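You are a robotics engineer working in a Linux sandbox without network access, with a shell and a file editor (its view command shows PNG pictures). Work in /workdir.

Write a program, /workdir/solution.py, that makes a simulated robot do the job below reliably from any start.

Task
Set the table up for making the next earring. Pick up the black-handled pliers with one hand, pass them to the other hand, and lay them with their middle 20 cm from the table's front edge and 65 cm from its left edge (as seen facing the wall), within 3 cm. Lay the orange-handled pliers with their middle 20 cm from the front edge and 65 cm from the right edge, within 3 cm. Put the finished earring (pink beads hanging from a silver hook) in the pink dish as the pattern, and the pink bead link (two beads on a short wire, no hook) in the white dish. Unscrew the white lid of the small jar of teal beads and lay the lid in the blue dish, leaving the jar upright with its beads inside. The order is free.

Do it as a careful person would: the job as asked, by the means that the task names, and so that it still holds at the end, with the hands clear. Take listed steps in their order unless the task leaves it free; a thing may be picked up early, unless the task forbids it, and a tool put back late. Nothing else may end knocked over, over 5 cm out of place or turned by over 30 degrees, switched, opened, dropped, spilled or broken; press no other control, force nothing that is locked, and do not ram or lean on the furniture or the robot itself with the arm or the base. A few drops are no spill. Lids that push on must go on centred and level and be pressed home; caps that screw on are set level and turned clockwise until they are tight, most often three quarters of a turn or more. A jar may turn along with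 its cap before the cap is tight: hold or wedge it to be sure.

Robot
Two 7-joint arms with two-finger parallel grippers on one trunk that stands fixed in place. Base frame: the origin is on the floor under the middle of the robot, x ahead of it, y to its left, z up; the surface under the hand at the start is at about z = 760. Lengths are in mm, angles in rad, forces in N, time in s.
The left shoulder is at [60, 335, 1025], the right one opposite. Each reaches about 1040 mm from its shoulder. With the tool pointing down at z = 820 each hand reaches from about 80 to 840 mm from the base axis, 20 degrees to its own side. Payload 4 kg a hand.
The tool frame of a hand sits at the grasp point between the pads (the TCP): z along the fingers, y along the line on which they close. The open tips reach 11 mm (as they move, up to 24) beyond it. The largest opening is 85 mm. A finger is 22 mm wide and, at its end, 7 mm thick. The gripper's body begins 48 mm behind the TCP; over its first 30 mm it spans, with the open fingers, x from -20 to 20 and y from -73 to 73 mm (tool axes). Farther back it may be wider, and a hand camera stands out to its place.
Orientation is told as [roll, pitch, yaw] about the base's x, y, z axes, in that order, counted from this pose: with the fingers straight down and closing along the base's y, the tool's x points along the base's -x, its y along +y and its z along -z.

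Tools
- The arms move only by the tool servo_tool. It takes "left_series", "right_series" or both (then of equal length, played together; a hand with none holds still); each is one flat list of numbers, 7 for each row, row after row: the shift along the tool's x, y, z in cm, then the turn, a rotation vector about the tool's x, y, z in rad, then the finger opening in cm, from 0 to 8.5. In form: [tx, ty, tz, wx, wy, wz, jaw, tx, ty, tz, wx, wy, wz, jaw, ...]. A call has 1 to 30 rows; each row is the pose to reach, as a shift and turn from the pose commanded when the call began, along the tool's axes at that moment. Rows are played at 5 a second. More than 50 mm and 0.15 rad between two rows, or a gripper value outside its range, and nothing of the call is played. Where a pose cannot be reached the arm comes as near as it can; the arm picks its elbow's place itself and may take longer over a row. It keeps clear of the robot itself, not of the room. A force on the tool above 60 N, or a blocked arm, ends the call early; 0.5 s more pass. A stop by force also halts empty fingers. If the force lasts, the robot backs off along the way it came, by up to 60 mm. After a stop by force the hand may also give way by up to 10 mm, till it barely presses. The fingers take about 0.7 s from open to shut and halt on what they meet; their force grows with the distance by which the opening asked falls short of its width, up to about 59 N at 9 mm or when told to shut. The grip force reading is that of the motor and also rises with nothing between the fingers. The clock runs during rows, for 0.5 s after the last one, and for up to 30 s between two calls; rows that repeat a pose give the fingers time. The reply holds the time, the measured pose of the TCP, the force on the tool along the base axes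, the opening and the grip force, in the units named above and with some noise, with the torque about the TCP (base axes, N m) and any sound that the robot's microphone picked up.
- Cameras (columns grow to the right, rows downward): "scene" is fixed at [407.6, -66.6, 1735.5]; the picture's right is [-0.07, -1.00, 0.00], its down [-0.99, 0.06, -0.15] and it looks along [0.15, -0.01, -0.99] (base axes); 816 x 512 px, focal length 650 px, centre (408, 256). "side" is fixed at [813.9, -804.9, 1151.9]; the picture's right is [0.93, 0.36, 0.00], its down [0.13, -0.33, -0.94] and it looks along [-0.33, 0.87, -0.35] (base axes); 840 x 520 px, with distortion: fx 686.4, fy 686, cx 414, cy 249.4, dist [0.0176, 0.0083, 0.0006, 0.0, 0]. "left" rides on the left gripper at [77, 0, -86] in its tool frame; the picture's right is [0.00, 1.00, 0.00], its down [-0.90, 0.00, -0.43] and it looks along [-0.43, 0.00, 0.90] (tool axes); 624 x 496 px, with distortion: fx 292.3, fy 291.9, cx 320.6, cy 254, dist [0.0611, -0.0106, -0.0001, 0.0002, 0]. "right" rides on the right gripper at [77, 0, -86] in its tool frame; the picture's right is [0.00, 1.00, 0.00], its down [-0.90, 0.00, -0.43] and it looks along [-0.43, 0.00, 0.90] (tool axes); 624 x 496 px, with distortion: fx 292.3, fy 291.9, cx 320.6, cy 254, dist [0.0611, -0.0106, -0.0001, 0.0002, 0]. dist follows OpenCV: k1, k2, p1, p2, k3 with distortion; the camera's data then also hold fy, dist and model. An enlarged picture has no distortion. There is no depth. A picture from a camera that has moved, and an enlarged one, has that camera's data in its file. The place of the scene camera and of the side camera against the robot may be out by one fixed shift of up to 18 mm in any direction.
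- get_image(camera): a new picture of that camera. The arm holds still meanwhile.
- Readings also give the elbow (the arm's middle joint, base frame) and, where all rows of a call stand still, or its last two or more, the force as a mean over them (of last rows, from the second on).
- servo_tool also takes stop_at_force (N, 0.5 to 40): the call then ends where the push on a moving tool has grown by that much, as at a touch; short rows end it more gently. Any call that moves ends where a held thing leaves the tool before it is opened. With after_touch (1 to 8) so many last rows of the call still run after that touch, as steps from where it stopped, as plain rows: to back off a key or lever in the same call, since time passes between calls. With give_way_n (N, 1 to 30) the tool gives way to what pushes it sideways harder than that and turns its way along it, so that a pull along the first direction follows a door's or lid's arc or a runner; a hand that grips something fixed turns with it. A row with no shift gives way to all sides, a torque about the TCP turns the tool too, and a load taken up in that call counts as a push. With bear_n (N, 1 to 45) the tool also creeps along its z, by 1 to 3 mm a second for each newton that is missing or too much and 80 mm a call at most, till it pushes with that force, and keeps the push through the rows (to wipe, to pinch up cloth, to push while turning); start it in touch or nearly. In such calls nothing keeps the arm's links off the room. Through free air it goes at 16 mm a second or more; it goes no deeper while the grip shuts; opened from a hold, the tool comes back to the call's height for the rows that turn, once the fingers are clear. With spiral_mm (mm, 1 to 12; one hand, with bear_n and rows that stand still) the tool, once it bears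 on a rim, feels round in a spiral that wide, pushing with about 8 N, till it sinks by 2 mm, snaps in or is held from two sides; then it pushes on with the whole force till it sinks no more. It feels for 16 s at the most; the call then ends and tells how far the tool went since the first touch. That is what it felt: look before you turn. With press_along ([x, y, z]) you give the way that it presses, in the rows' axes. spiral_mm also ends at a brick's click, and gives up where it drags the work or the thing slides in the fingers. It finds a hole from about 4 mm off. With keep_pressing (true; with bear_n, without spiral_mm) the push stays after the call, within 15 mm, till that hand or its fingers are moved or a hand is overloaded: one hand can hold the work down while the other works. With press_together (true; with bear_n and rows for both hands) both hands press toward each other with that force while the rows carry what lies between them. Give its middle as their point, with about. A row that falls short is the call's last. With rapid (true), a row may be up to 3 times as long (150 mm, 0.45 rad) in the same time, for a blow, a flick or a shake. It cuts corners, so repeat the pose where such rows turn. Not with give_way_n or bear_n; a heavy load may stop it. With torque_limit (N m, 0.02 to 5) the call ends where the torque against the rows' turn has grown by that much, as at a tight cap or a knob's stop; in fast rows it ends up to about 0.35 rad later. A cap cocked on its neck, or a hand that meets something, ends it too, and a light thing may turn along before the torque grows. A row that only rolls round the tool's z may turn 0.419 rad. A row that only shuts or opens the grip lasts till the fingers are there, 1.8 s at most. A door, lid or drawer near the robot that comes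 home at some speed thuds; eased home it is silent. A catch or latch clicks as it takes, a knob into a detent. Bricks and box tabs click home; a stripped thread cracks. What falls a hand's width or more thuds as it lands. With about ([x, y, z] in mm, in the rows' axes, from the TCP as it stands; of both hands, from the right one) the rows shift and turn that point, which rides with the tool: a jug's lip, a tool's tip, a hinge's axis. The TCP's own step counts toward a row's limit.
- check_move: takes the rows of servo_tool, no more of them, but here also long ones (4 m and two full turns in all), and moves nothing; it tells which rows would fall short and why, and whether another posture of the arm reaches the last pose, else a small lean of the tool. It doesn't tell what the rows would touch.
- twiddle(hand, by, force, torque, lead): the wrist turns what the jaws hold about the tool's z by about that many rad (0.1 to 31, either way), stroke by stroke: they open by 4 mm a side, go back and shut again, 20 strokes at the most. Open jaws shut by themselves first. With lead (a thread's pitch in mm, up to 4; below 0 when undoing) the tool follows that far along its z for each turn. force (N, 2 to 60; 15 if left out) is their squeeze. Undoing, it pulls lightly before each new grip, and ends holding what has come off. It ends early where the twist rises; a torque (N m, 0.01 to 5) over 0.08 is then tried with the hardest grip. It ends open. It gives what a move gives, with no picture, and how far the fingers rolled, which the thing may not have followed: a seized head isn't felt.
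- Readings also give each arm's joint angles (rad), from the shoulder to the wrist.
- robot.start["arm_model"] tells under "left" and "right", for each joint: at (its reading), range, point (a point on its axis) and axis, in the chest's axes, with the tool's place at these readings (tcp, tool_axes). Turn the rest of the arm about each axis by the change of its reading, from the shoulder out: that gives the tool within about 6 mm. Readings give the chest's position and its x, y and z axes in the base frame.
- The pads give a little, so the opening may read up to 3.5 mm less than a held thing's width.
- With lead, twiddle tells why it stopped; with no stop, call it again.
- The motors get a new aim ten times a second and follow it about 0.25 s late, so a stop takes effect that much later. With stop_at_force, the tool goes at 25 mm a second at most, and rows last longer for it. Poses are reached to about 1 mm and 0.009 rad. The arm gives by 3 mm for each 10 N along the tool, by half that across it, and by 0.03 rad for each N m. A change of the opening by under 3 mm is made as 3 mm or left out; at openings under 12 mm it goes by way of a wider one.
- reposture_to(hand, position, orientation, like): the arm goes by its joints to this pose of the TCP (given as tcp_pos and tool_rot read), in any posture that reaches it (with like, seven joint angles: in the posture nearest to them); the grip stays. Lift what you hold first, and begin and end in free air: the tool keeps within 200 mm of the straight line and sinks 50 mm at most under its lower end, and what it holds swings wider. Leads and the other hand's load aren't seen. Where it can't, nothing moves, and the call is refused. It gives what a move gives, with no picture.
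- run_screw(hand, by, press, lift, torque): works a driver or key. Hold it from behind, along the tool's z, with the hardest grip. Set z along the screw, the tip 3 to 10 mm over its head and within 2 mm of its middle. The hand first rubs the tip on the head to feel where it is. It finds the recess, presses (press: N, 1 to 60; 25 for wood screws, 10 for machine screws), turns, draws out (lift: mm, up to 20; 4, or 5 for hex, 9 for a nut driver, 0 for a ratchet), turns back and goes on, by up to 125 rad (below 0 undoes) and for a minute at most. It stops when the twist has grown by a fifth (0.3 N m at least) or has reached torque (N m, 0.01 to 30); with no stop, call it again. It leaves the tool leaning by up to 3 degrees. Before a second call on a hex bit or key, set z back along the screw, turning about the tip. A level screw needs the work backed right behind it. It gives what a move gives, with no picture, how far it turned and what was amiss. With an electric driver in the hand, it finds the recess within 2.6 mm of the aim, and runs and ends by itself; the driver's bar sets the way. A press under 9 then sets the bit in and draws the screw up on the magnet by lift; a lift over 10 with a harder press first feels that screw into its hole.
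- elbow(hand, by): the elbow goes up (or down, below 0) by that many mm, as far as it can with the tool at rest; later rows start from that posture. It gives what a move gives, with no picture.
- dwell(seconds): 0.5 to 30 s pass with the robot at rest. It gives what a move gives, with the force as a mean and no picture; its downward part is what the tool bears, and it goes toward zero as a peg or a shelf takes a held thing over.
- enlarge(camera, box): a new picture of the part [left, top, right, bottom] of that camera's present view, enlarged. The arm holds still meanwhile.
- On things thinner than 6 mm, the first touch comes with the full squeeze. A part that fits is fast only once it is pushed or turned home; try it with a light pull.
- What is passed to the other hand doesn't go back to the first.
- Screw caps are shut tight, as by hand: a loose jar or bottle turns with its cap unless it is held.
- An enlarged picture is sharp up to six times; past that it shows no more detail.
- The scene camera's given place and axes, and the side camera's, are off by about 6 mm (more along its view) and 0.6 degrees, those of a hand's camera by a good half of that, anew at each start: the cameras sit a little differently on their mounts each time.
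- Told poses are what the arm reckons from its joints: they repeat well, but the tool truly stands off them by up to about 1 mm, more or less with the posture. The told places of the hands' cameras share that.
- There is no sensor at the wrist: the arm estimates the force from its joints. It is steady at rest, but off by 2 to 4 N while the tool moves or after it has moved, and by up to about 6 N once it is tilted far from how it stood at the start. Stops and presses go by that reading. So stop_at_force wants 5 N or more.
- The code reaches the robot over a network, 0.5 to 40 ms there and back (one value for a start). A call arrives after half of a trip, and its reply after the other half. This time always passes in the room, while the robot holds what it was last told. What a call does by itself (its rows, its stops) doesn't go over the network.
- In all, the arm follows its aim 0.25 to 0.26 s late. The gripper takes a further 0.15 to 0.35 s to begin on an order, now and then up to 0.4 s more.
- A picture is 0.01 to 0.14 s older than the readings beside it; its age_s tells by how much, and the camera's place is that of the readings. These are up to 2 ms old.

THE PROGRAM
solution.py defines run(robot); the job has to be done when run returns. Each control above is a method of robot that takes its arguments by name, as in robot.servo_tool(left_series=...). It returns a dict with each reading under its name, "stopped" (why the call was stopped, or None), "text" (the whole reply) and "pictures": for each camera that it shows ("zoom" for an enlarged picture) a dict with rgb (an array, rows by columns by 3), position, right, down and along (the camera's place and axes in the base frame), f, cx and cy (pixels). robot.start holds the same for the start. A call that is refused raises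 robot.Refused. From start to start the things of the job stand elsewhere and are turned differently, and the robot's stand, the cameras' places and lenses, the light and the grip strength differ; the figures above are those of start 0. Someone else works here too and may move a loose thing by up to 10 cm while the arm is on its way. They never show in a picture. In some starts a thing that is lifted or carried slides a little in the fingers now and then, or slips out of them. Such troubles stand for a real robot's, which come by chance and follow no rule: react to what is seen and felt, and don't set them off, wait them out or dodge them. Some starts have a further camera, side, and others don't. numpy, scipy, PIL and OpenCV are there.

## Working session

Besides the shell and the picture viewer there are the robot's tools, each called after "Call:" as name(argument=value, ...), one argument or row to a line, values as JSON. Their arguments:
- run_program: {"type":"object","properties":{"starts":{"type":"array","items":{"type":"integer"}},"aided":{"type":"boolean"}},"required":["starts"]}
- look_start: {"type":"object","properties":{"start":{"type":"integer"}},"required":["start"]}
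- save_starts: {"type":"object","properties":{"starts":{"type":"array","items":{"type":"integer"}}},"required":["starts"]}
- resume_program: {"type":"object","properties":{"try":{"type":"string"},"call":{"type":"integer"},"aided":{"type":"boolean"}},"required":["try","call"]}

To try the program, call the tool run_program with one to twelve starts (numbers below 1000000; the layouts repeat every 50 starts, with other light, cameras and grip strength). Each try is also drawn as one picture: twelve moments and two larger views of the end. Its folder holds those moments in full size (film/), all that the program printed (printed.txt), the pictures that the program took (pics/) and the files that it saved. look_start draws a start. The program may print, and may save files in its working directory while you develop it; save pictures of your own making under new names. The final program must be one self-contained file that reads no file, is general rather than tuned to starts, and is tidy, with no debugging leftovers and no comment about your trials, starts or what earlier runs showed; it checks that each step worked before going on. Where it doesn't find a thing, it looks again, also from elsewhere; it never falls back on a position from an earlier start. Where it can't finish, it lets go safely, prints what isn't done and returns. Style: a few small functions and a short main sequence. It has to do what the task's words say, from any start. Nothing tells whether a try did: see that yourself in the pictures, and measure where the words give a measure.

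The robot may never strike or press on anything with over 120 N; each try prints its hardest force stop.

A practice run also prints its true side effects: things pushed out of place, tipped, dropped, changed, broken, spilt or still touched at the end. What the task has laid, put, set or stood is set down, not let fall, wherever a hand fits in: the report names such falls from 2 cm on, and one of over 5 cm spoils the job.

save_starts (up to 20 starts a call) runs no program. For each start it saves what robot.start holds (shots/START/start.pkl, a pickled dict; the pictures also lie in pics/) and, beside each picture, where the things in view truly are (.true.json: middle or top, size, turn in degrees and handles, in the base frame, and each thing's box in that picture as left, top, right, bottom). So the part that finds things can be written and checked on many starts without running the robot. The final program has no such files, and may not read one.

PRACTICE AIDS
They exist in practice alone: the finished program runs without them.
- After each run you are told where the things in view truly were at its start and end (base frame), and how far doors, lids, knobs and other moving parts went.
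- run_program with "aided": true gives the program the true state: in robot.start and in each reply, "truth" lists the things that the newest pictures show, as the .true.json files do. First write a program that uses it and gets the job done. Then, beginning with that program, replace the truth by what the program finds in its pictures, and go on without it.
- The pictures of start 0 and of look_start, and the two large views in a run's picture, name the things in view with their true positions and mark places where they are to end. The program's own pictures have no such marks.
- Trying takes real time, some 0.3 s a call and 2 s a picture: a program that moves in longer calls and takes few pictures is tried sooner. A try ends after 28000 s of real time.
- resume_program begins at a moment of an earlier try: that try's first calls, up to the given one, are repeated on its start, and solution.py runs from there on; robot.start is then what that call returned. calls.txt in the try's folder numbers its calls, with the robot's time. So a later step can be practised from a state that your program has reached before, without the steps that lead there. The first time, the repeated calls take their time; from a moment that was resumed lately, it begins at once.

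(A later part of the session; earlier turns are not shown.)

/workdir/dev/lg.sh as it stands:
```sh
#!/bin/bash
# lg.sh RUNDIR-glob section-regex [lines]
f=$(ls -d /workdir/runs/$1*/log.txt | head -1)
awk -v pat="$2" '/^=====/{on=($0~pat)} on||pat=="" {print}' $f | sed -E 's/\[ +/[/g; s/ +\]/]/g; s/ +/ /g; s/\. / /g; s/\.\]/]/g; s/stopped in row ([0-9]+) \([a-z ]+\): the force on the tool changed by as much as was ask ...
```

```bash
cd /workdir; cat > dev/brief.sh <<'E'
#!/bin/bash
# brief.sh RUN section : plans, grips, touches and troubles only
/workdir/dev/lg.sh $1 "$2" | grep -E "^(=====|plan|TROUBLE|repost|lid|spot|in |pliers|room)|TOUCH|stopped|jaw [0-9.]+ ([1-9][0-9]|[5-9])" | sed -E 's/ T \[[^]]*\]//; s/stopped in row/row/; s/; the commanded.*//' | awk '{k=$0; if($0~/jaw/){split($0,a,"jaw "); k=int(a[2]) $2} if(k!=p||$0~/TOUCH|row/)print; p=k}' | cut -c1-${C:-130}
E
chmod +x dev/brief.sh; for s in 7 16; do dev/brief.sh 011_start$s earring; echo; done
```

```text
===== put the earring in the pink dish
spot earring [([895.7, 271.0], -58, 0.89)]
plan 1.76 left [-3.2 -0 0] [0.25 0.75 5.7 16.5] [895.7 271] -58
spot earring [([895.4, 271.7], -55, 0.9)]
plan 1.71 left [-3.2 -0 0] [0.25 0.75 5.7 16.5] [895.4 271.7] -55
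 43.1 left [887.5 279.9 785.1] [0.3 0.1 5.6] [-41 43 -0] F [-0.6 1.8 1.9] jaw 16.9 0.0 TOUCH 17 
 45.7 left [887.5 279.9 785] [0 0 -0.1] [-41 43 -0] F [-1.1 -1.2 -0.5] jaw 3.1 56.6 
plan 0.52 left [-3.2 -0 0] [0.25 0.75 5.7 16.5] [703.9 -110.1] -30
 48.6 left [778.9 177.5 871.5] [216.3 247.2 -1.5] [-34 43 0] F [-2 -1.1 -0.6] jaw 2.1 0.0 row 4 (left hand): the held thing left t
TROUBLE row 4 (left hand): the held thing left the tool
spot earring [([818.2, 68.8], 150, 0.58)]
spot earring [([818.7, 68.4], 153, 0.69)]
plan 4.77 left [0 -0 0] [3.14 0.35 5.7 14] [818.7 68.4] 153
spot earring [([818.7, 68.6], 152, 0.75)]
plan 4.76 left [0 -0 0] [3.14 0.35 5.7 14] [818.7 68.6] 152
 65.5 left [821.1 68.2 795.2] [0.6 0.6 14.3] [-28 20 1] F [-3.3 -0.9 2.1] jaw 14.0 0.1 TOUCH 11 
TROUBLE the fingers closed on nothing
spot earring [([818.7, 68.5], 153, 0.7)]
plan 4.77 left [0 -0 0] [3.14 0.35 5.7 14] [818.7 68.5] 153
spot earring [([818.6, 68.7], 152, 0.78)]
plan 4.76 left [0 -0 0] [3.14 0.35 5.7 14] [818.6 68.7] 152
 85.7 left [821.1 67.6 795.5] [0.7 -0.1 14.6] [-28 20 -0] F [-1.9 0.1 0.7] jaw 13.5 0.2 TOUCH 13 
TROUBLE the fingers closed on nothing
spot earring [([818.5, 68.6], 153, 0.7)]
plan 4.77 left [0 -0 0] [3.14 0.35 5.7 14] [818.5 68.6] 153
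spot earring [([818.7, 68.7], 152, 0.8)]
plan 4.76 left [0 -0 0] [3.14 0.35 5.7 14] [818.7 68.7] 152
 106.0 left [820.7 67.8 795.4] [0.2 0.1 14.5] [-27 20 0] F [-0.9 -0.2 2.5] jaw 13.5 0.0 TOUCH 13 
TROUBLE the fingers closed on nothing

===== put the earring in the pink dish
spot earring [([944.4, 116.2], -177, 1.0)]
plan 1.66 left [-2.8 -0 0] [3.14 0.75 5.7 14] [944.4 116.2] -177
spot earring [([944.6, 116.4], -175, 1.0)]
plan 1.64 left [-2.8 -0 0] [3.14 0.75 5.7 14] [944.6 116.4] -175
 44.8 left [939.5 114.9 785.3] [0.5 -1 5.7] [4 43 0] F [-1.4 -1.2 1.6] jaw 13.9 0.0 TOUCH 17 
 47.3 left [938.5 115.7 786.5] [-0.3 0.2 0.9] [4 43 0] F [-0.9 -1 2.2] jaw 4.1 22.0 
plan 0.31 left [-2.8 -0 0] [3.14 0.75 5.7 14] [725 -100.8] 120
 50.9 left [732.4 47.2 872.9] [77.9 25.8 -0.1] [-42 43 -0] F [-1.3 -0.4 0.3] jaw 1.7 0.1 row 7 (left hand): the held thing left th
TROUBLE row 7 (left hand): the held thing left the tool
spot earring [([792.7, 63.5], -33, 0.95)]
spot earring [([792.9, 63.2], -32, 0.97)]
plan 2.25 left [-4.1 0.6 0] [-0.5 0.55 5.7 19] [792.9 63.2] -32
spot earring [([792.0, 64.0], -30, 1.0)]
plan 3.27 left [-3.1 0.1 0] [-0.75 0.75 5.7 21.5] [792 64] -30
spot earring [([791.7, 64.3], -30, 1.0)]
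plan 4.03 left [-3.2 0.1 0] [-0.5 0.75 5.7 19] [791.7 64.3] -30
spot earring [([792.1, 64.1], -31, 0.98)]
plan 2.82 left [-3.2 0.1 0] [-0.5 0.75 5.7 19] [792.1 64.1] -31
 75.2 left [785.7 73.3 785.2] [0.5 0.1 5.7] [-60 43 -0] F [-0.9 -1.2 1.7] jaw 18.7 0.0 TOUCH 17 
TROUBLE the fingers closed on nothing
spot earring [([782.8, 32.8], 31, 0.99)]
plan 1.61 left [-4.3 0 0] [0 0.55 5.7 14] [782.8 32.8] 31
spot earring [([783.9, 32.5], 30, 0.72)]
plan 1.82 left [-4.3 0 0] [0 0.55 5.7 14] [783.9 32.5] 30
 97.9 left [777.4 28.3 786.5] [0.1 -0.4 5.7] [30 31 -0] F [-2.3 -2.1 3.6] jaw 13.9 0.0 TOUCH 16 
 100.3 left [777.5 28.3 786.5] [0 0 0] [30 31 -0] F [-2.1 -2.2 2.5] jaw 5.5 57.0 
plan 4.08 left [-4.3 0 0] [0 0.55 5.7 14] [712.6 -92.8] -45
 102.8 left [746.4 19.8 871.5] [113.7 32.6 -1.5] [14 32 0] F [-1 -1.1 1.3] jaw 1.9 0.0 row 3 (left hand): the held thing left the 
TROUBLE row 3 (left hand): the held thing left the tool
spot earring []
spot earring [([850.0, 573.7], 6, 0.51)]
spot earring [([850.7, 574.2], 8, 0.94)]
plan 1.38 left [-4.3 0 0] [0 0.55 5.7 14] [850.7 574.2] 8
spot earring [([850.6, 574.2], 8, 0.85)]
plan 1.29 left [-4.3 0.3 0] [-0.25 0.55 5.7 16.5] [850.6 574.2] 8
 134.4 left [843 574.5 786.5] [-0 0.3 5.8] [-7 32 0] F [-1.2 -0.6 2.5] jaw 16.8 0.0 TOUCH 17 
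 136.8 left [842.9 574.4 786.6] [-0.1 -0.1 0] [-7 32 0] F [-0.6 -0.7 1.9] jaw 4.8 22.8 
plan 4.20 left [-4.3 0.3 0] [-0.25 0.55 5.7 16.5] [711.4 -94] -15
 142.6 left [610.8 -39 874.9] [-1.8 0.3 1.9] [-29 32 -0] F [-1 -0.4 0.4] jaw 4.3 22.8 
spot pink dish [([714.6, -96.1], 0, 0.63)]
plan 0.34 left [-4.3 0.3 0] [-0.25 0.55 5.7 16.5] [709.8 -94.8] -15
 144.7 left [703.1 -91.6 874.4] [0.2 0.2 -0] [-29 32 -0] F [-1.8 -0.2 1.6] jaw 4.3 21.8 
 149.5 left [703.6 -91.6 790.9] [0.7 0.2 7.2] [-29 32 -0] F [-2.2 -1.2 1.6] jaw 4.3 22.8 TOUCH 17 
```

```bash
cd /workdir; dev/brief.sh 011_start0 "earring|link" | head -40; echo; dev/brief.sh 011_start19 unscrew | head -40; dev/lg.sh 011_start0 unscrew | grep -E "check|repost|plan|TROU|spot" | head -16 | cut -c1-200
```

```text
===== put the earring in the pink dish
spot earring [([730.6, 255.4], 58, 0.96)]
plan 1.59 left [-4.3 0 0] [0 0.55 5.7 14] [730.6 255.4] 58
spot earring [([731.4, 255.0], 57, 0.97)]
plan 1.54 left [-4.3 0 0] [0 0.55 5.7 14] [731.4 255] 57
 44.6 left [726.9 248 786.7] [-0.3 -0.7 5.9] [57 32 0] F [-0.7 0.3 2.2] jaw 13.9 0.1 TOUCH 16 
 46.9 left [726.9 247.7 786.9] [-0.1 -0.3 0.2] [57 32 0] F [1.3 1.9 1.4] jaw 1.9 0.1 row 3 (left hand): the held thing left the to
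TROUBLE row 3 (left hand): the held thing left the tool
spot earring [([681.2, 318.2], -76, 0.94)]
spot earring [([681.3, 317.7], -78, 0.96)]
plan 1.41 left [1.4 -2.4 0] [2.64 0 5.7 19] [681.3 317.7] -78
spot earring [([682.0, 317.4], -75, 0.92)]
plan 1.38 left [1.4 -2.4 0] [2.64 0 5.7 19] [682 317.4] -75
 67.6 left [683.7 326 784.2] [1 -0.2 5.7] [76 -0 0] F [-1.1 0.5 2.3] jaw 18.3 0.1 TOUCH 17 
 70.5 left [683.9 326 784.3] [0 0 0] [76 -0 -0] F [0.8 0.6 1.5] jaw 5.9 56.3 
plan 1.77 left [1.4 -2.4 0] [2.64 0.55 5.7 19] [718.3 -157.8] 165
 76.2 left [638.2 -80.8 873.4] [-0.7 -0.7 0.4] [-44 31 -0] F [-1.2 -2.3 0] jaw 5.9 56.9 
spot pink dish [([707.6, -133.7], 0, 0.6)]
plan 1.59 left [1.4 -2.4 0] [2.64 0.55 5.7 19] [712.4 -135] 165
 78.0 left [708.7 -129.3 874] [-0.6 0.7 -0.4] [-43 32 0] F [-1.9 0.8 3] jaw 5.9 56.8 
 82.2 left [709.4 -130 795] [0.1 0 11.3] [-43 32 0] F [-0.9 -0.1 3.2] jaw 5.9 56.3 TOUCH 13 
spot pink dish [([708.7, -132.5], 0, 0.6)]
in dish [('earring', [0.7, 2.1], 0.9)]
===== put the bead link in the white dish
spot link [([792.1, 146.4], -156, 0.01)]
plan 1.10 left [2.9 0.7 0] [3.39 0.35 5.7 16.5] [792.1 146.4] -156
spot link [([792.7, 145.6], -156, 0.01)]
plan 1.07 left [2.9 0.7 0] [3.39 0.35 5.7 16.5] [792.7 145.6] -156
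 108.0 left [792.2 144.9 786.7] [0.2 -0.1 5.9] [38 20 0] F [-0.1 1.5 3.5] jaw 16.4 0.1 TOUCH 17 
 110.4 left [792.3 144.8 787] [0 -0.1 0.3] [38 20 0] F [0.2 0.8 2] jaw 5.6 57.5 
plan 0.73 left [2.9 0.7 0] [3.39 0.55 5.7 16.5] [584.5 -344] 120
 115.3 left [505.5 -263.8 871.6] [-0.9 0.3 -1.4] [-46 32 0] F [0.1 0.7 2.3] jaw 5.6 57.1 
spot white dish [([577.5, -320.9], 0, 0.64)]
plan 0.54 left [2.9 0.7 0] [3.39 0.55 5.7 16.5] [577.5 -320.9] 120
 117.1 left [572.9 -316.1 874.4] [-0.2 0.3 -0] [-46 31 -0] F [-0.9 0.6 1.2] jaw 5.6 57.0 
 122.3 left [573.2 -316.7 790.4] [0.1 -0.3 6.7] [-46 32 -0] F [-1.1 -1.6 3.3] jaw 5.6 57.2 TOUCH 17 
spot white dish [([580.3, -321.8], 0, 0.67)]
in dish [('link', [-1.9, -1.1], 0.06)]

===== unscrew the lid and lay it in the blue dish
spot blue dish [([505.8, 154.8], 0, 0.57)]
spot jar [([478.4, -139.6], 0, 0.51)]
plan 0.29 right [-5.5 0 2] [0 0.95 46 66] [478.4 -139.6] 75
spot jar [([477.9, -139.3], 0, 0.57)]
plan 0.27 right [-5.5 0 2] [0 0.95 46 66] [477.9 -139.3] 75
 261.5 right [473.7 -154.9 783] [0 -0.2 0] [74 55 1] F [-1.1 -0.6 1.5] jaw 44.5 41.7 
lid [(array([3 , -0.8]), np.float32(0.5904087))]
TROUBLE the fingers closed on nothing
spot blue dish [([506.1, 155.1], 0, 0.57)]
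spot jar [([476.1, -138.8], 0, 0.49)]
plan 0.29 right [-5.5 0 2] [0 0.95 46 66] [476.1 -138.8] 75
spot jar [([475.5, -138.7], 0, 0.55)]
plan 0.26 right [-5.5 0 2] [0 0.95 46 66] [475.5 -138.7] 75
 313.5 right [471.7 -154.5 784] [0 0 0.1] [75 54 0] F [-2 -0.1 3.4] jaw 44.5 41.2 
lid [(array([3.2, -0.6]), np.float32(0.5868001))]
TROUBLE the fingers closed on nothing
spot blue dish [([506.1, 154.4], 0, 0.59)]
spot jar [([474.0, -137.9], 0, 0.49)]
plan 0.29 right [-5.5 0 2] [0 0.95 46 66] [474 -137.9] 75
spot jar [([475.2, -137.4], 0, 0.54)]
plan 0.26 right [-5.5 0 2] [0 0.95 46 66] [475.2 -137.4] 75
 365.4 right [471 -153.5 784.2] [0.1 -0.1 0.1] [76 54 -1] F [-2.3 0.1 2.5] jaw 44.5 40.9 
lid [(array([3 , -1.7]), np.float32(0.59814703))]
TROUBLE the fingers closed on nothing
spot blue dish [([506.8, 154.3], 0, 0.58)]
spot jar [([473.6, -137.5], 0, 0.49)]
plan 0.29 right [-5.5 0 2] [0 0.95 46 66] [473.6 -137.5] 75
spot jar [([473.3, -137.1], 0, 0.54)]
plan 0.26 right [-5.5 0 2] [0 0.95 46 66] [473.3 -137.1] 75
 417.8 right [469.6 -152.9 783.4] [0 0 0] [75 55 0] F [-2.4 0.8 1.9] jaw 44.5 41.5 
reposture left [0.11 0.72 -0.45 1.49 -0.39 0.91 1.62]
lid [(array([3 , 0.1]), np.float32(0.59631455))]
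 435.6 left [480 -132.6 837.3] [-0.3 0.9 0.4] [-134 34 -0] F [-2.4 1.5 1.4] jaw 44.5 41.4 
 440.2 left [474.7 -130.8 840.7] [0.2 0.5 -11.3] [-76 34 -0] F [-2.3 1.4 -1.5] jaw 44.5 41.5 TOUCH 9 
 450.4 left [474.7 -131.9 839.2] [0.2 -1.2 -11.6] [-77 34 0] F [-1.8 1.3 -2.5] jaw 44.5 40.8 TOUCH 7 
 460.9 left [474.8 -131.6 840.6] [0.2 -0.6 -10.5] [-76 34 0] F [-2.8 2.7 -2.8] jaw 44.5 46.7 TOUCH 7 
 471.0 left [475.5 -132 841.1] [0.1 -1 -10.2] [-76 34 -0] F [-1.5 3.1 -3.1] jaw 44.5 46.2 TOUCH 7 
plan 0.89 left [-2 0 3] [0 0.6 45 57] [506.8 154.3] 75
 501.8 left [476 39.9 884.9] [-0.1 0.1 -0.1] [75 35 -0] F [-0.7 1.7 -0.1] jaw 44.5 46.1 
spot blue dish [([519.6, 85.6], 0, 0.61)]
spot jar [([579.7, -193.3], 0, 0.62)]
plan 0.35 right [-5.5 0 2] [0 0.95 46 66] [579.7 -193.3] 90
spot jar [([580.2, -192.8], 0, 0.61)]
plan 0.34 right [-5.5 0 2] [0 0.95 46 66] [580.2 -192.8] 90
check left left hand would fall short: row 10, 11, 12, 13, 14 (row 10: joint 7 at its end (1 is at the shoulder); short by 5.0 mm and 0.017 rad; another posture of the arm reaches the last p
plan 0.85 left [-2 0 3] [0 0.6 45 57] [519.6 85.6] 45
check left left hand would fall short: row 3, 4, 5, 6, 7, 8, 9, 10, 11, 12, 13, 14, 15, 16, 17 (row 3: joint 5, 7 at its end (1 is at the shoulder); short by 5.0 mm and 0.07 rad; another pos
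check left left hand would fall short: row 9, 10, 11, 12, 13, 14, 15, 16 (row 9: joint 6 at its end (1 is at the shoulder); short by 4.0 mm and 0.105 rad; another posture of the arm reaches 
check left left hand would fall short: row 5, 6, 7, 8, 9, 10, 11, 12, 13, 14, 15, 16, 17, 18, 19 (row 5: joint 5, 7 at its end (1 is at the shoulder); short by 24.0 mm and 0.087 rad; another
check left left hand would fall short: row 3, 4, 5 (row 3: joint 5, 7 at its end (1 is at the shoulder); short by 99.0 mm and 0.332 rad; another posture of the arm reaches the last pose)
check left left hand would fall short: row 7 (row 7: joint 5, 6 at its end (1 is at the shoulder); short by 13.0 mm and 0.209 rad; another posture of the arm reaches the last pose)
check left left hand would fall short: row 4 (row 4: joint 5, 6 at its end (1 is at the shoulder); short by 13.0 mm and 0.192 rad; another posture of the arm reaches the last pose)
reposture left [0.81 0.76 -0.43 1.53 0.88 1.32 -2.38]
TROUBLE it found no way there; nothing moved
plan 0.09 left [-2 0 3] [0 0.6 45 57] [610.5 39.5] -15
```

```bash
cd /workdir; wc -l dev/p*.py; cat dev/p1_motion.py
```

```text
  268 dev/p1_motion.py
   97 dev/p2_vision.py
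  205 dev/p3_find.py
  252 dev/p4_bench.py
  180 dev/p5_handle.py
  267 dev/p6_steps.py
   16 dev/pv.py
 1285 total
"""Sets the table up for the next earring. Lengths in mm, angles in rad, base frame."""
import itertools
from collections import namedtuple

import cv2
import numpy as np
from scipy import ndimage
from scipy.optimize import least_squares, minimize
from scipy.spatial.transform import Rotation

TABLE = 760.0
UP = np.array([0.0, 0.0, 1.0])
UPPER_ARM, FOREARM, WRIST_TO_TCP, TRUNK_CLEARANCE = 420.8, 314.3, 309.5, 150.0
JOINT_LIMITS = np.array([3.05, 2.2, 3.05, 2.53, 3.05, 2.04, 3.05])
FINGERS_DOWN = np.diag([1.0, -1.0, -1.0])
OPEN = 85.0
PAD_CORNER = 4.0
# The wall cabinet overhangs the table from this far behind the front edge, at this height.
CABINET_FRONT, CABINET_BOTTOM = 638.0, 215.0


ONLY = []  #DEV
KEPT = [0]  #DEV
np.set_printoptions(suppress=True, precision=2, linewidth=200)  #DEV
def log(*a):  #DEV
    print(*a, file=open('log.txt', 'a'))  #DEV
def keep(p):  #DEV
    import pickle  #DEV
    KEPT[0] += 1; log('pic', KEPT[0])  #DEV
    q = dict(p, rgb=cv2.imencode('.png', p['rgb'])[1])  #DEV
    if 'free' in q: q['free'] = cv2.imencode('.png', q['free'])[1]  #DEV
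    pickle.dump(q, open('p%03d.pkl' % KEPT[0], 'wb'))  #DEV


class Trouble(Exception):
    """A step went wrong in a way that a fresh look and another try may mend."""


# ---------------------------------------------------------------- geometry

def unit(angle):
    return np.array([np.cos(angle), np.sin(angle)])


def bearing(v):
    return np.arctan2(v[1], v[0])


def wrap(angle):
    return (angle + np.pi) % (2 * np.pi) - np.pi


def placed(points, xy, yaw):
    """Points of a thing's own plane, with the thing at `xy` and turned by `yaw`."""
    return xy + np.asarray(points, float) @ np.array([unit(yaw), unit(yaw + np.pi / 2)])


def along(corners, count):
    """Evenly spaced points on a polyline."""
    corners = np.asarray(corners, float)
    run = np.r_[0, np.cumsum(np.linalg.norm(np.diff(corners, axis=0), axis=1))]
    return np.stack([np.interp(np.linspace(0, run[-1], count), run, c) for c in corners.T], 1)


def above(xy, height):
    """The points at this height over the table."""
    xy = np.asarray(xy, float)[..., :2]
    return np.concatenate([xy, np.broadcast_to(TABLE + height, xy.shape[:-1])[..., None]], -1)


def attitude(heading, tilt, roll=0.0):
    """Tool axes with the camera's side facing `heading` and the fingers leaning that way by `tilt`."""
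    return Rotation.from_euler("ZYX", [heading, -tilt, roll]).as_matrix() @ FINGERS_DOWN


def angles_of(axes):
    return Rotation.from_matrix(axes @ FINGERS_DOWN).as_euler("ZYX") * [1, -1, 1]


def alike(pose, other):
    return np.linalg.norm(pose[0] - other[0]) < 30 and np.abs(pose[1] - other[1]).max() < 0.3


def tip_reach(opening):
    """How far the fingertips stand beyond the TCP."""
    return np.sqrt(57.15 ** 2 - (opening / 2 - 5.6) ** 2) - 32.85


def hand_boxes(opening):
    """The hand as boxes (x, y, z ranges) in the tool frame, from the fingertips back."""
    tip, half = tip_reach(opening), opening / 2
    finger = [[(-11, 11), (half, half + 7), (tip - 38, tip)],
              [(-8, 8), (half + 7, half + 14), (tip - 38, tip - 6)],
              [(-14, 14), (half + 2, half + 31), (tip - 58, tip - 38)],
              [(-19.5, 19.5), (half, half + 13), (tip - 60, tip - 41)],
              [(-19.5, 19.5), (0, half + 8), (-84, tip - 60)],
              [(-10, 10), (half + 8, 62 + half / 4), (-95, tip - 56)]]
    mirrored = [[x, (-y[1], -y[0]), z] for x, y, z in finger]
    body = [[(-32, 32), (-42, 42), (-103, -63)], [(-54, 38), (-38, 38), (-230, -85)],
            [(38, 99), (-15, 15), (-125, -84)], [(38, 81), (-47, 47), (-166, -140)]]
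    return np.array(finger + mirrored + body, float)


def box_points(boxes, count):
    return np.array([list(itertools.product(*np.linspace(b[:, 0], b[:, 1], count, axis=1))) for b in boxes])


# ---------------------------------------------------------------- arms

WRIST = [(-48, 48), (-48, 48), (-360, -230)]
BULK = box_points(np.r_[hand_boxes(OPEN)[-4:], [WRIST]], 3).reshape(-1, 3)


class Arm:
    def __init__(self, robot, name, readings):
        self.robot, self.name, self.readings = robot, name, readings
        self.side = 1 if name == "left" else -1
        self.shoulder = np.array([60.0, 335.0 * self.side, 1025.0])
        self.jaw = OPEN
        self.mount = np.zeros(4)
        self.load = None
        self.barred = []
        self.cabinet = np.inf

    def read(self, what):
        return np.array(self.readings[f"{self.name}_{what}"])

    @property
    def position(self):
        return self.read("tcp_pos")

    @property
    def axes(self):
        return Rotation.from_euler("xyz", self.read("tool_rot")).as_matrix() @ np.diag([-1.0, 1.0, -1.0])

    @property
    def pose(self):
        return self.position, self.axes

    def outward(self, point):
        return bearing(point[:2] - self.shoulder[:2])

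    def ducked(self, position, axes):
        """The pose, drawn back as far as it takes to keep the hand clear of the wall cabinet."""
        x, _, z = (position + BULK @ axes.T).T
        over = np.max(x - self.cabinet - 2 * np.maximum(TABLE + CABINET_BOTTOM - z, 0), initial=0)
        return position - [over, 0, 0], axes

    def posture(self, position, axes):
        """Joint angles for this pose with the elbow up and far from the limits, and the room left."""
        wrist = position - WRIST_TO_TCP * axes[:, 2]
        span = np.linalg.norm(wrist - self.shoulder)
        barred = any(alike((position, axes), pose) for pose in self.barred)
        if barred or wrist[0] < TRUNK_CLEARANCE or not 330 < span < UPPER_ARM + FOREARM - 8:
            return None, -1.0
        line = (wrist - self.shoulder) / span
        out = np.cross(UP, line) / np.hypot(*line[:2])
        foot = (span ** 2 + UPPER_ARM ** 2 - FOREARM ** 2) / (2 * span)
        options = []
        for swivel in (0.3, 0.7, -0.1):
            off = np.cos(swivel) * np.cross(line, out) + np.sin(swivel) * self.side * out
            elbow = foot * line + np.sqrt(UPPER_ARM ** 2 - foot ** 2) * off
            upper, fore, hinge = elbow / UPPER_ARM, (span * line - elbow) / FOREARM, np.cross(off, line)
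            frames = [np.stack([np.cross(hinge, z), hinge, z], 1) for z in (upper, fore)]
            first, last = Rotation.from_matrix([frames[0], frames[1].T @ axes * [-1, -1, 1]]).as_euler("ZYZ")
            for hand in (last, wrap(last * [1, -1, 1] + [np.pi, 0, np.pi])):
                options.append(np.r_[first, np.arccos(upper @ fore), hand])
        room = [min(np.min(JOINT_LIMITS - np.abs(q)), 0.6) - 0.01 * k for k, q in enumerate(options)]
        signs = [-self.side, 1, self.side, 1, self.side, 1, self.side]
        return options[int(np.argmax(room))] * signs, max(room)

    def rows(self, poses):
        """servo_tool's rows for (position, axes, opening) triples."""
        here, axes = self.position, self.axes
        rows, turn = [], np.zeros(3)
        for p, a, jaw in poses:
            short = Rotation.from_matrix(axes.T @ a).as_rotvec()
            long = short * (1 - 2 * np.pi / max(np.linalg.norm(short), 1e-9))
            turn = min(short, long, key=lambda v: np.linalg.norm(v - turn))
            rows += [*(axes.T @ (p - here) / 10), *turn, jaw / 10]
        return {f"{self.name}_series": [float(v) for v in rows]}

    def line(self, position, axes, step, winding=0, start=None):
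        """Poses on the straight way to this one, at most `step` apart."""
        origin, first = (start or self.pose)[0], angles_of((start or self.pose)[1])
        turn = wrap(angles_of(axes) - first)
        turn[0] -= 2 * np.pi * winding * np.sign(turn[0])
        count = int(max(np.linalg.norm(position - origin) / step, np.linalg.norm(turn) / 0.13)) + 1
        for count in (count, 2 * count, 4 * count):
            poses = [(*self.ducked(origin + t * (position - origin), attitude(*(first + t * turn))), self.jaw)
                     for t in np.arange(1, count + 1) / count]
            if np.linalg.norm(np.diff([origin] + [pose[0] for pose in poses], axis=0), axis=1).max() < 46:
                break
        return poses

    def play(self, poses, **options):
        """Moves through the poses; tells whether a touch that was asked for ended the move."""
        for k in range(0, len(poses), 22):
            reply = self.robot.servo_tool(**self.rows(poses[k:k + 22]), **options)
            self.readings.update(reply)
            log('  %6.1f' % reply['clock'], self.name, self.position.round(1), (self.position - poses[k:k + 22][-1][0]).round(1), np.degrees(angles_of(self.axes)).round(), 'F', self.read('ft_force'), 'T', self.read('torque'), 'jaw', self.read('opening'), self.read('grip_force'), reply['stopped'] or '', reply.get('sound', ''))  #DEV
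            if reply["stopped"] and "as much as was asked" in reply["stopped"]:
                return True
            if reply["stopped"]:
                raise Trouble(reply["stopped"])
        return False

    def move(self, position, axes=None, step=30.0, **options):
        poses = self.line(position, self.axes if axes is None else axes, step)
        return self.play(poses + poses[-1:], **options)

    def grip(self, opening):
        self.jaw = opening
        self.play([(self.position, self.axes, opening)] * 3)

    def holds(self, width):
        return self.read("grip_force") > 8 and max(width - 5, 1) < self.read("opening") < width + 6

    def in_reach(self, poses):
        text = self.robot.check_move(**self.rows(poses))["text"]
        if "fall short" in text: log('check', self.name, text)  #DEV
        return "fall short" not in text

    def routes(self, position, axes):
        """Straight ways to a pose, turning either way round, and then ways by the middle of the arm's range."""
        hub = (np.array([520.0, 50.0 + 220 * self.side, 960.0]), attitude(0.0, 0.44))
        for winding in (0, 1):
            yield self.line(position, axes, 40.0, winding)
        for first, second in itertools.product((0, 1), (0, 1)):
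            yield self.line(*hub, 40.0, first) + self.line(position, axes, 40.0, second, start=hub)

    def travel(self, position, axes, then=()):
        """Goes through free air to a pose from which the poses `then` can follow."""
        sequel = [(p, a, self.jaw) for p, a in then]
        for poses in self.routes(position, axes):
            if self.in_reach(poses[::-1][::len(poses) // 20 + 1][::-1] + sequel):
                self.play(poses + poses[-1:])
                return
        joints, _ = self.posture(position, axes)
        self.barred.append((position, axes))
        if joints is None:
            raise Trouble("a pose is out of reach")
        log('reposture', self.name, np.round(joints, 2))  #DEV
        self.move(above(self.position, max(self.position[2] - TABLE, 200)))
        rpy = Rotation.from_matrix(axes * [-1, 1, -1]).as_euler("xyz")
        lifted = above(position, max(position[2] - TABLE, 200))
        self.readings.update(self.robot.reposture_to(hand=self.name, position=lifted.tolist(),
                                                     orientation=rpy.tolist(), like=joints.tolist()))
        self.move(position, axes)
        if not alike(self.pose, (position, axes)) or sequel and not self.in_reach(sequel):
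            raise Trouble("a pose is out of reach")
        self.barred.pop()

    def lower(self, position):
        """Goes down till it touches; gives how far above `position` that was."""
        if self.position[2] > position[2] + 45:
            self.play(self.line(position + 40 * UP, self.axes, 30.0))
        quick = self.line(position + 6 * UP, self.axes, 4.5)
        slow = [(position + height * UP, self.axes, self.jaw) for height in np.arange(4.7, -6, -1.3)]
        self.play(quick + slow, stop_at_force=6)
        return self.position[2] - position[2]

    def rise(self, by):
        self.move(self.position + by * UP)

    def solids(self):
        boxes = hand_boxes(self.read("opening")) + [-1.0, 1.0]
        return list(self.position + box_points(boxes, 4) @ self.axes.T)
```

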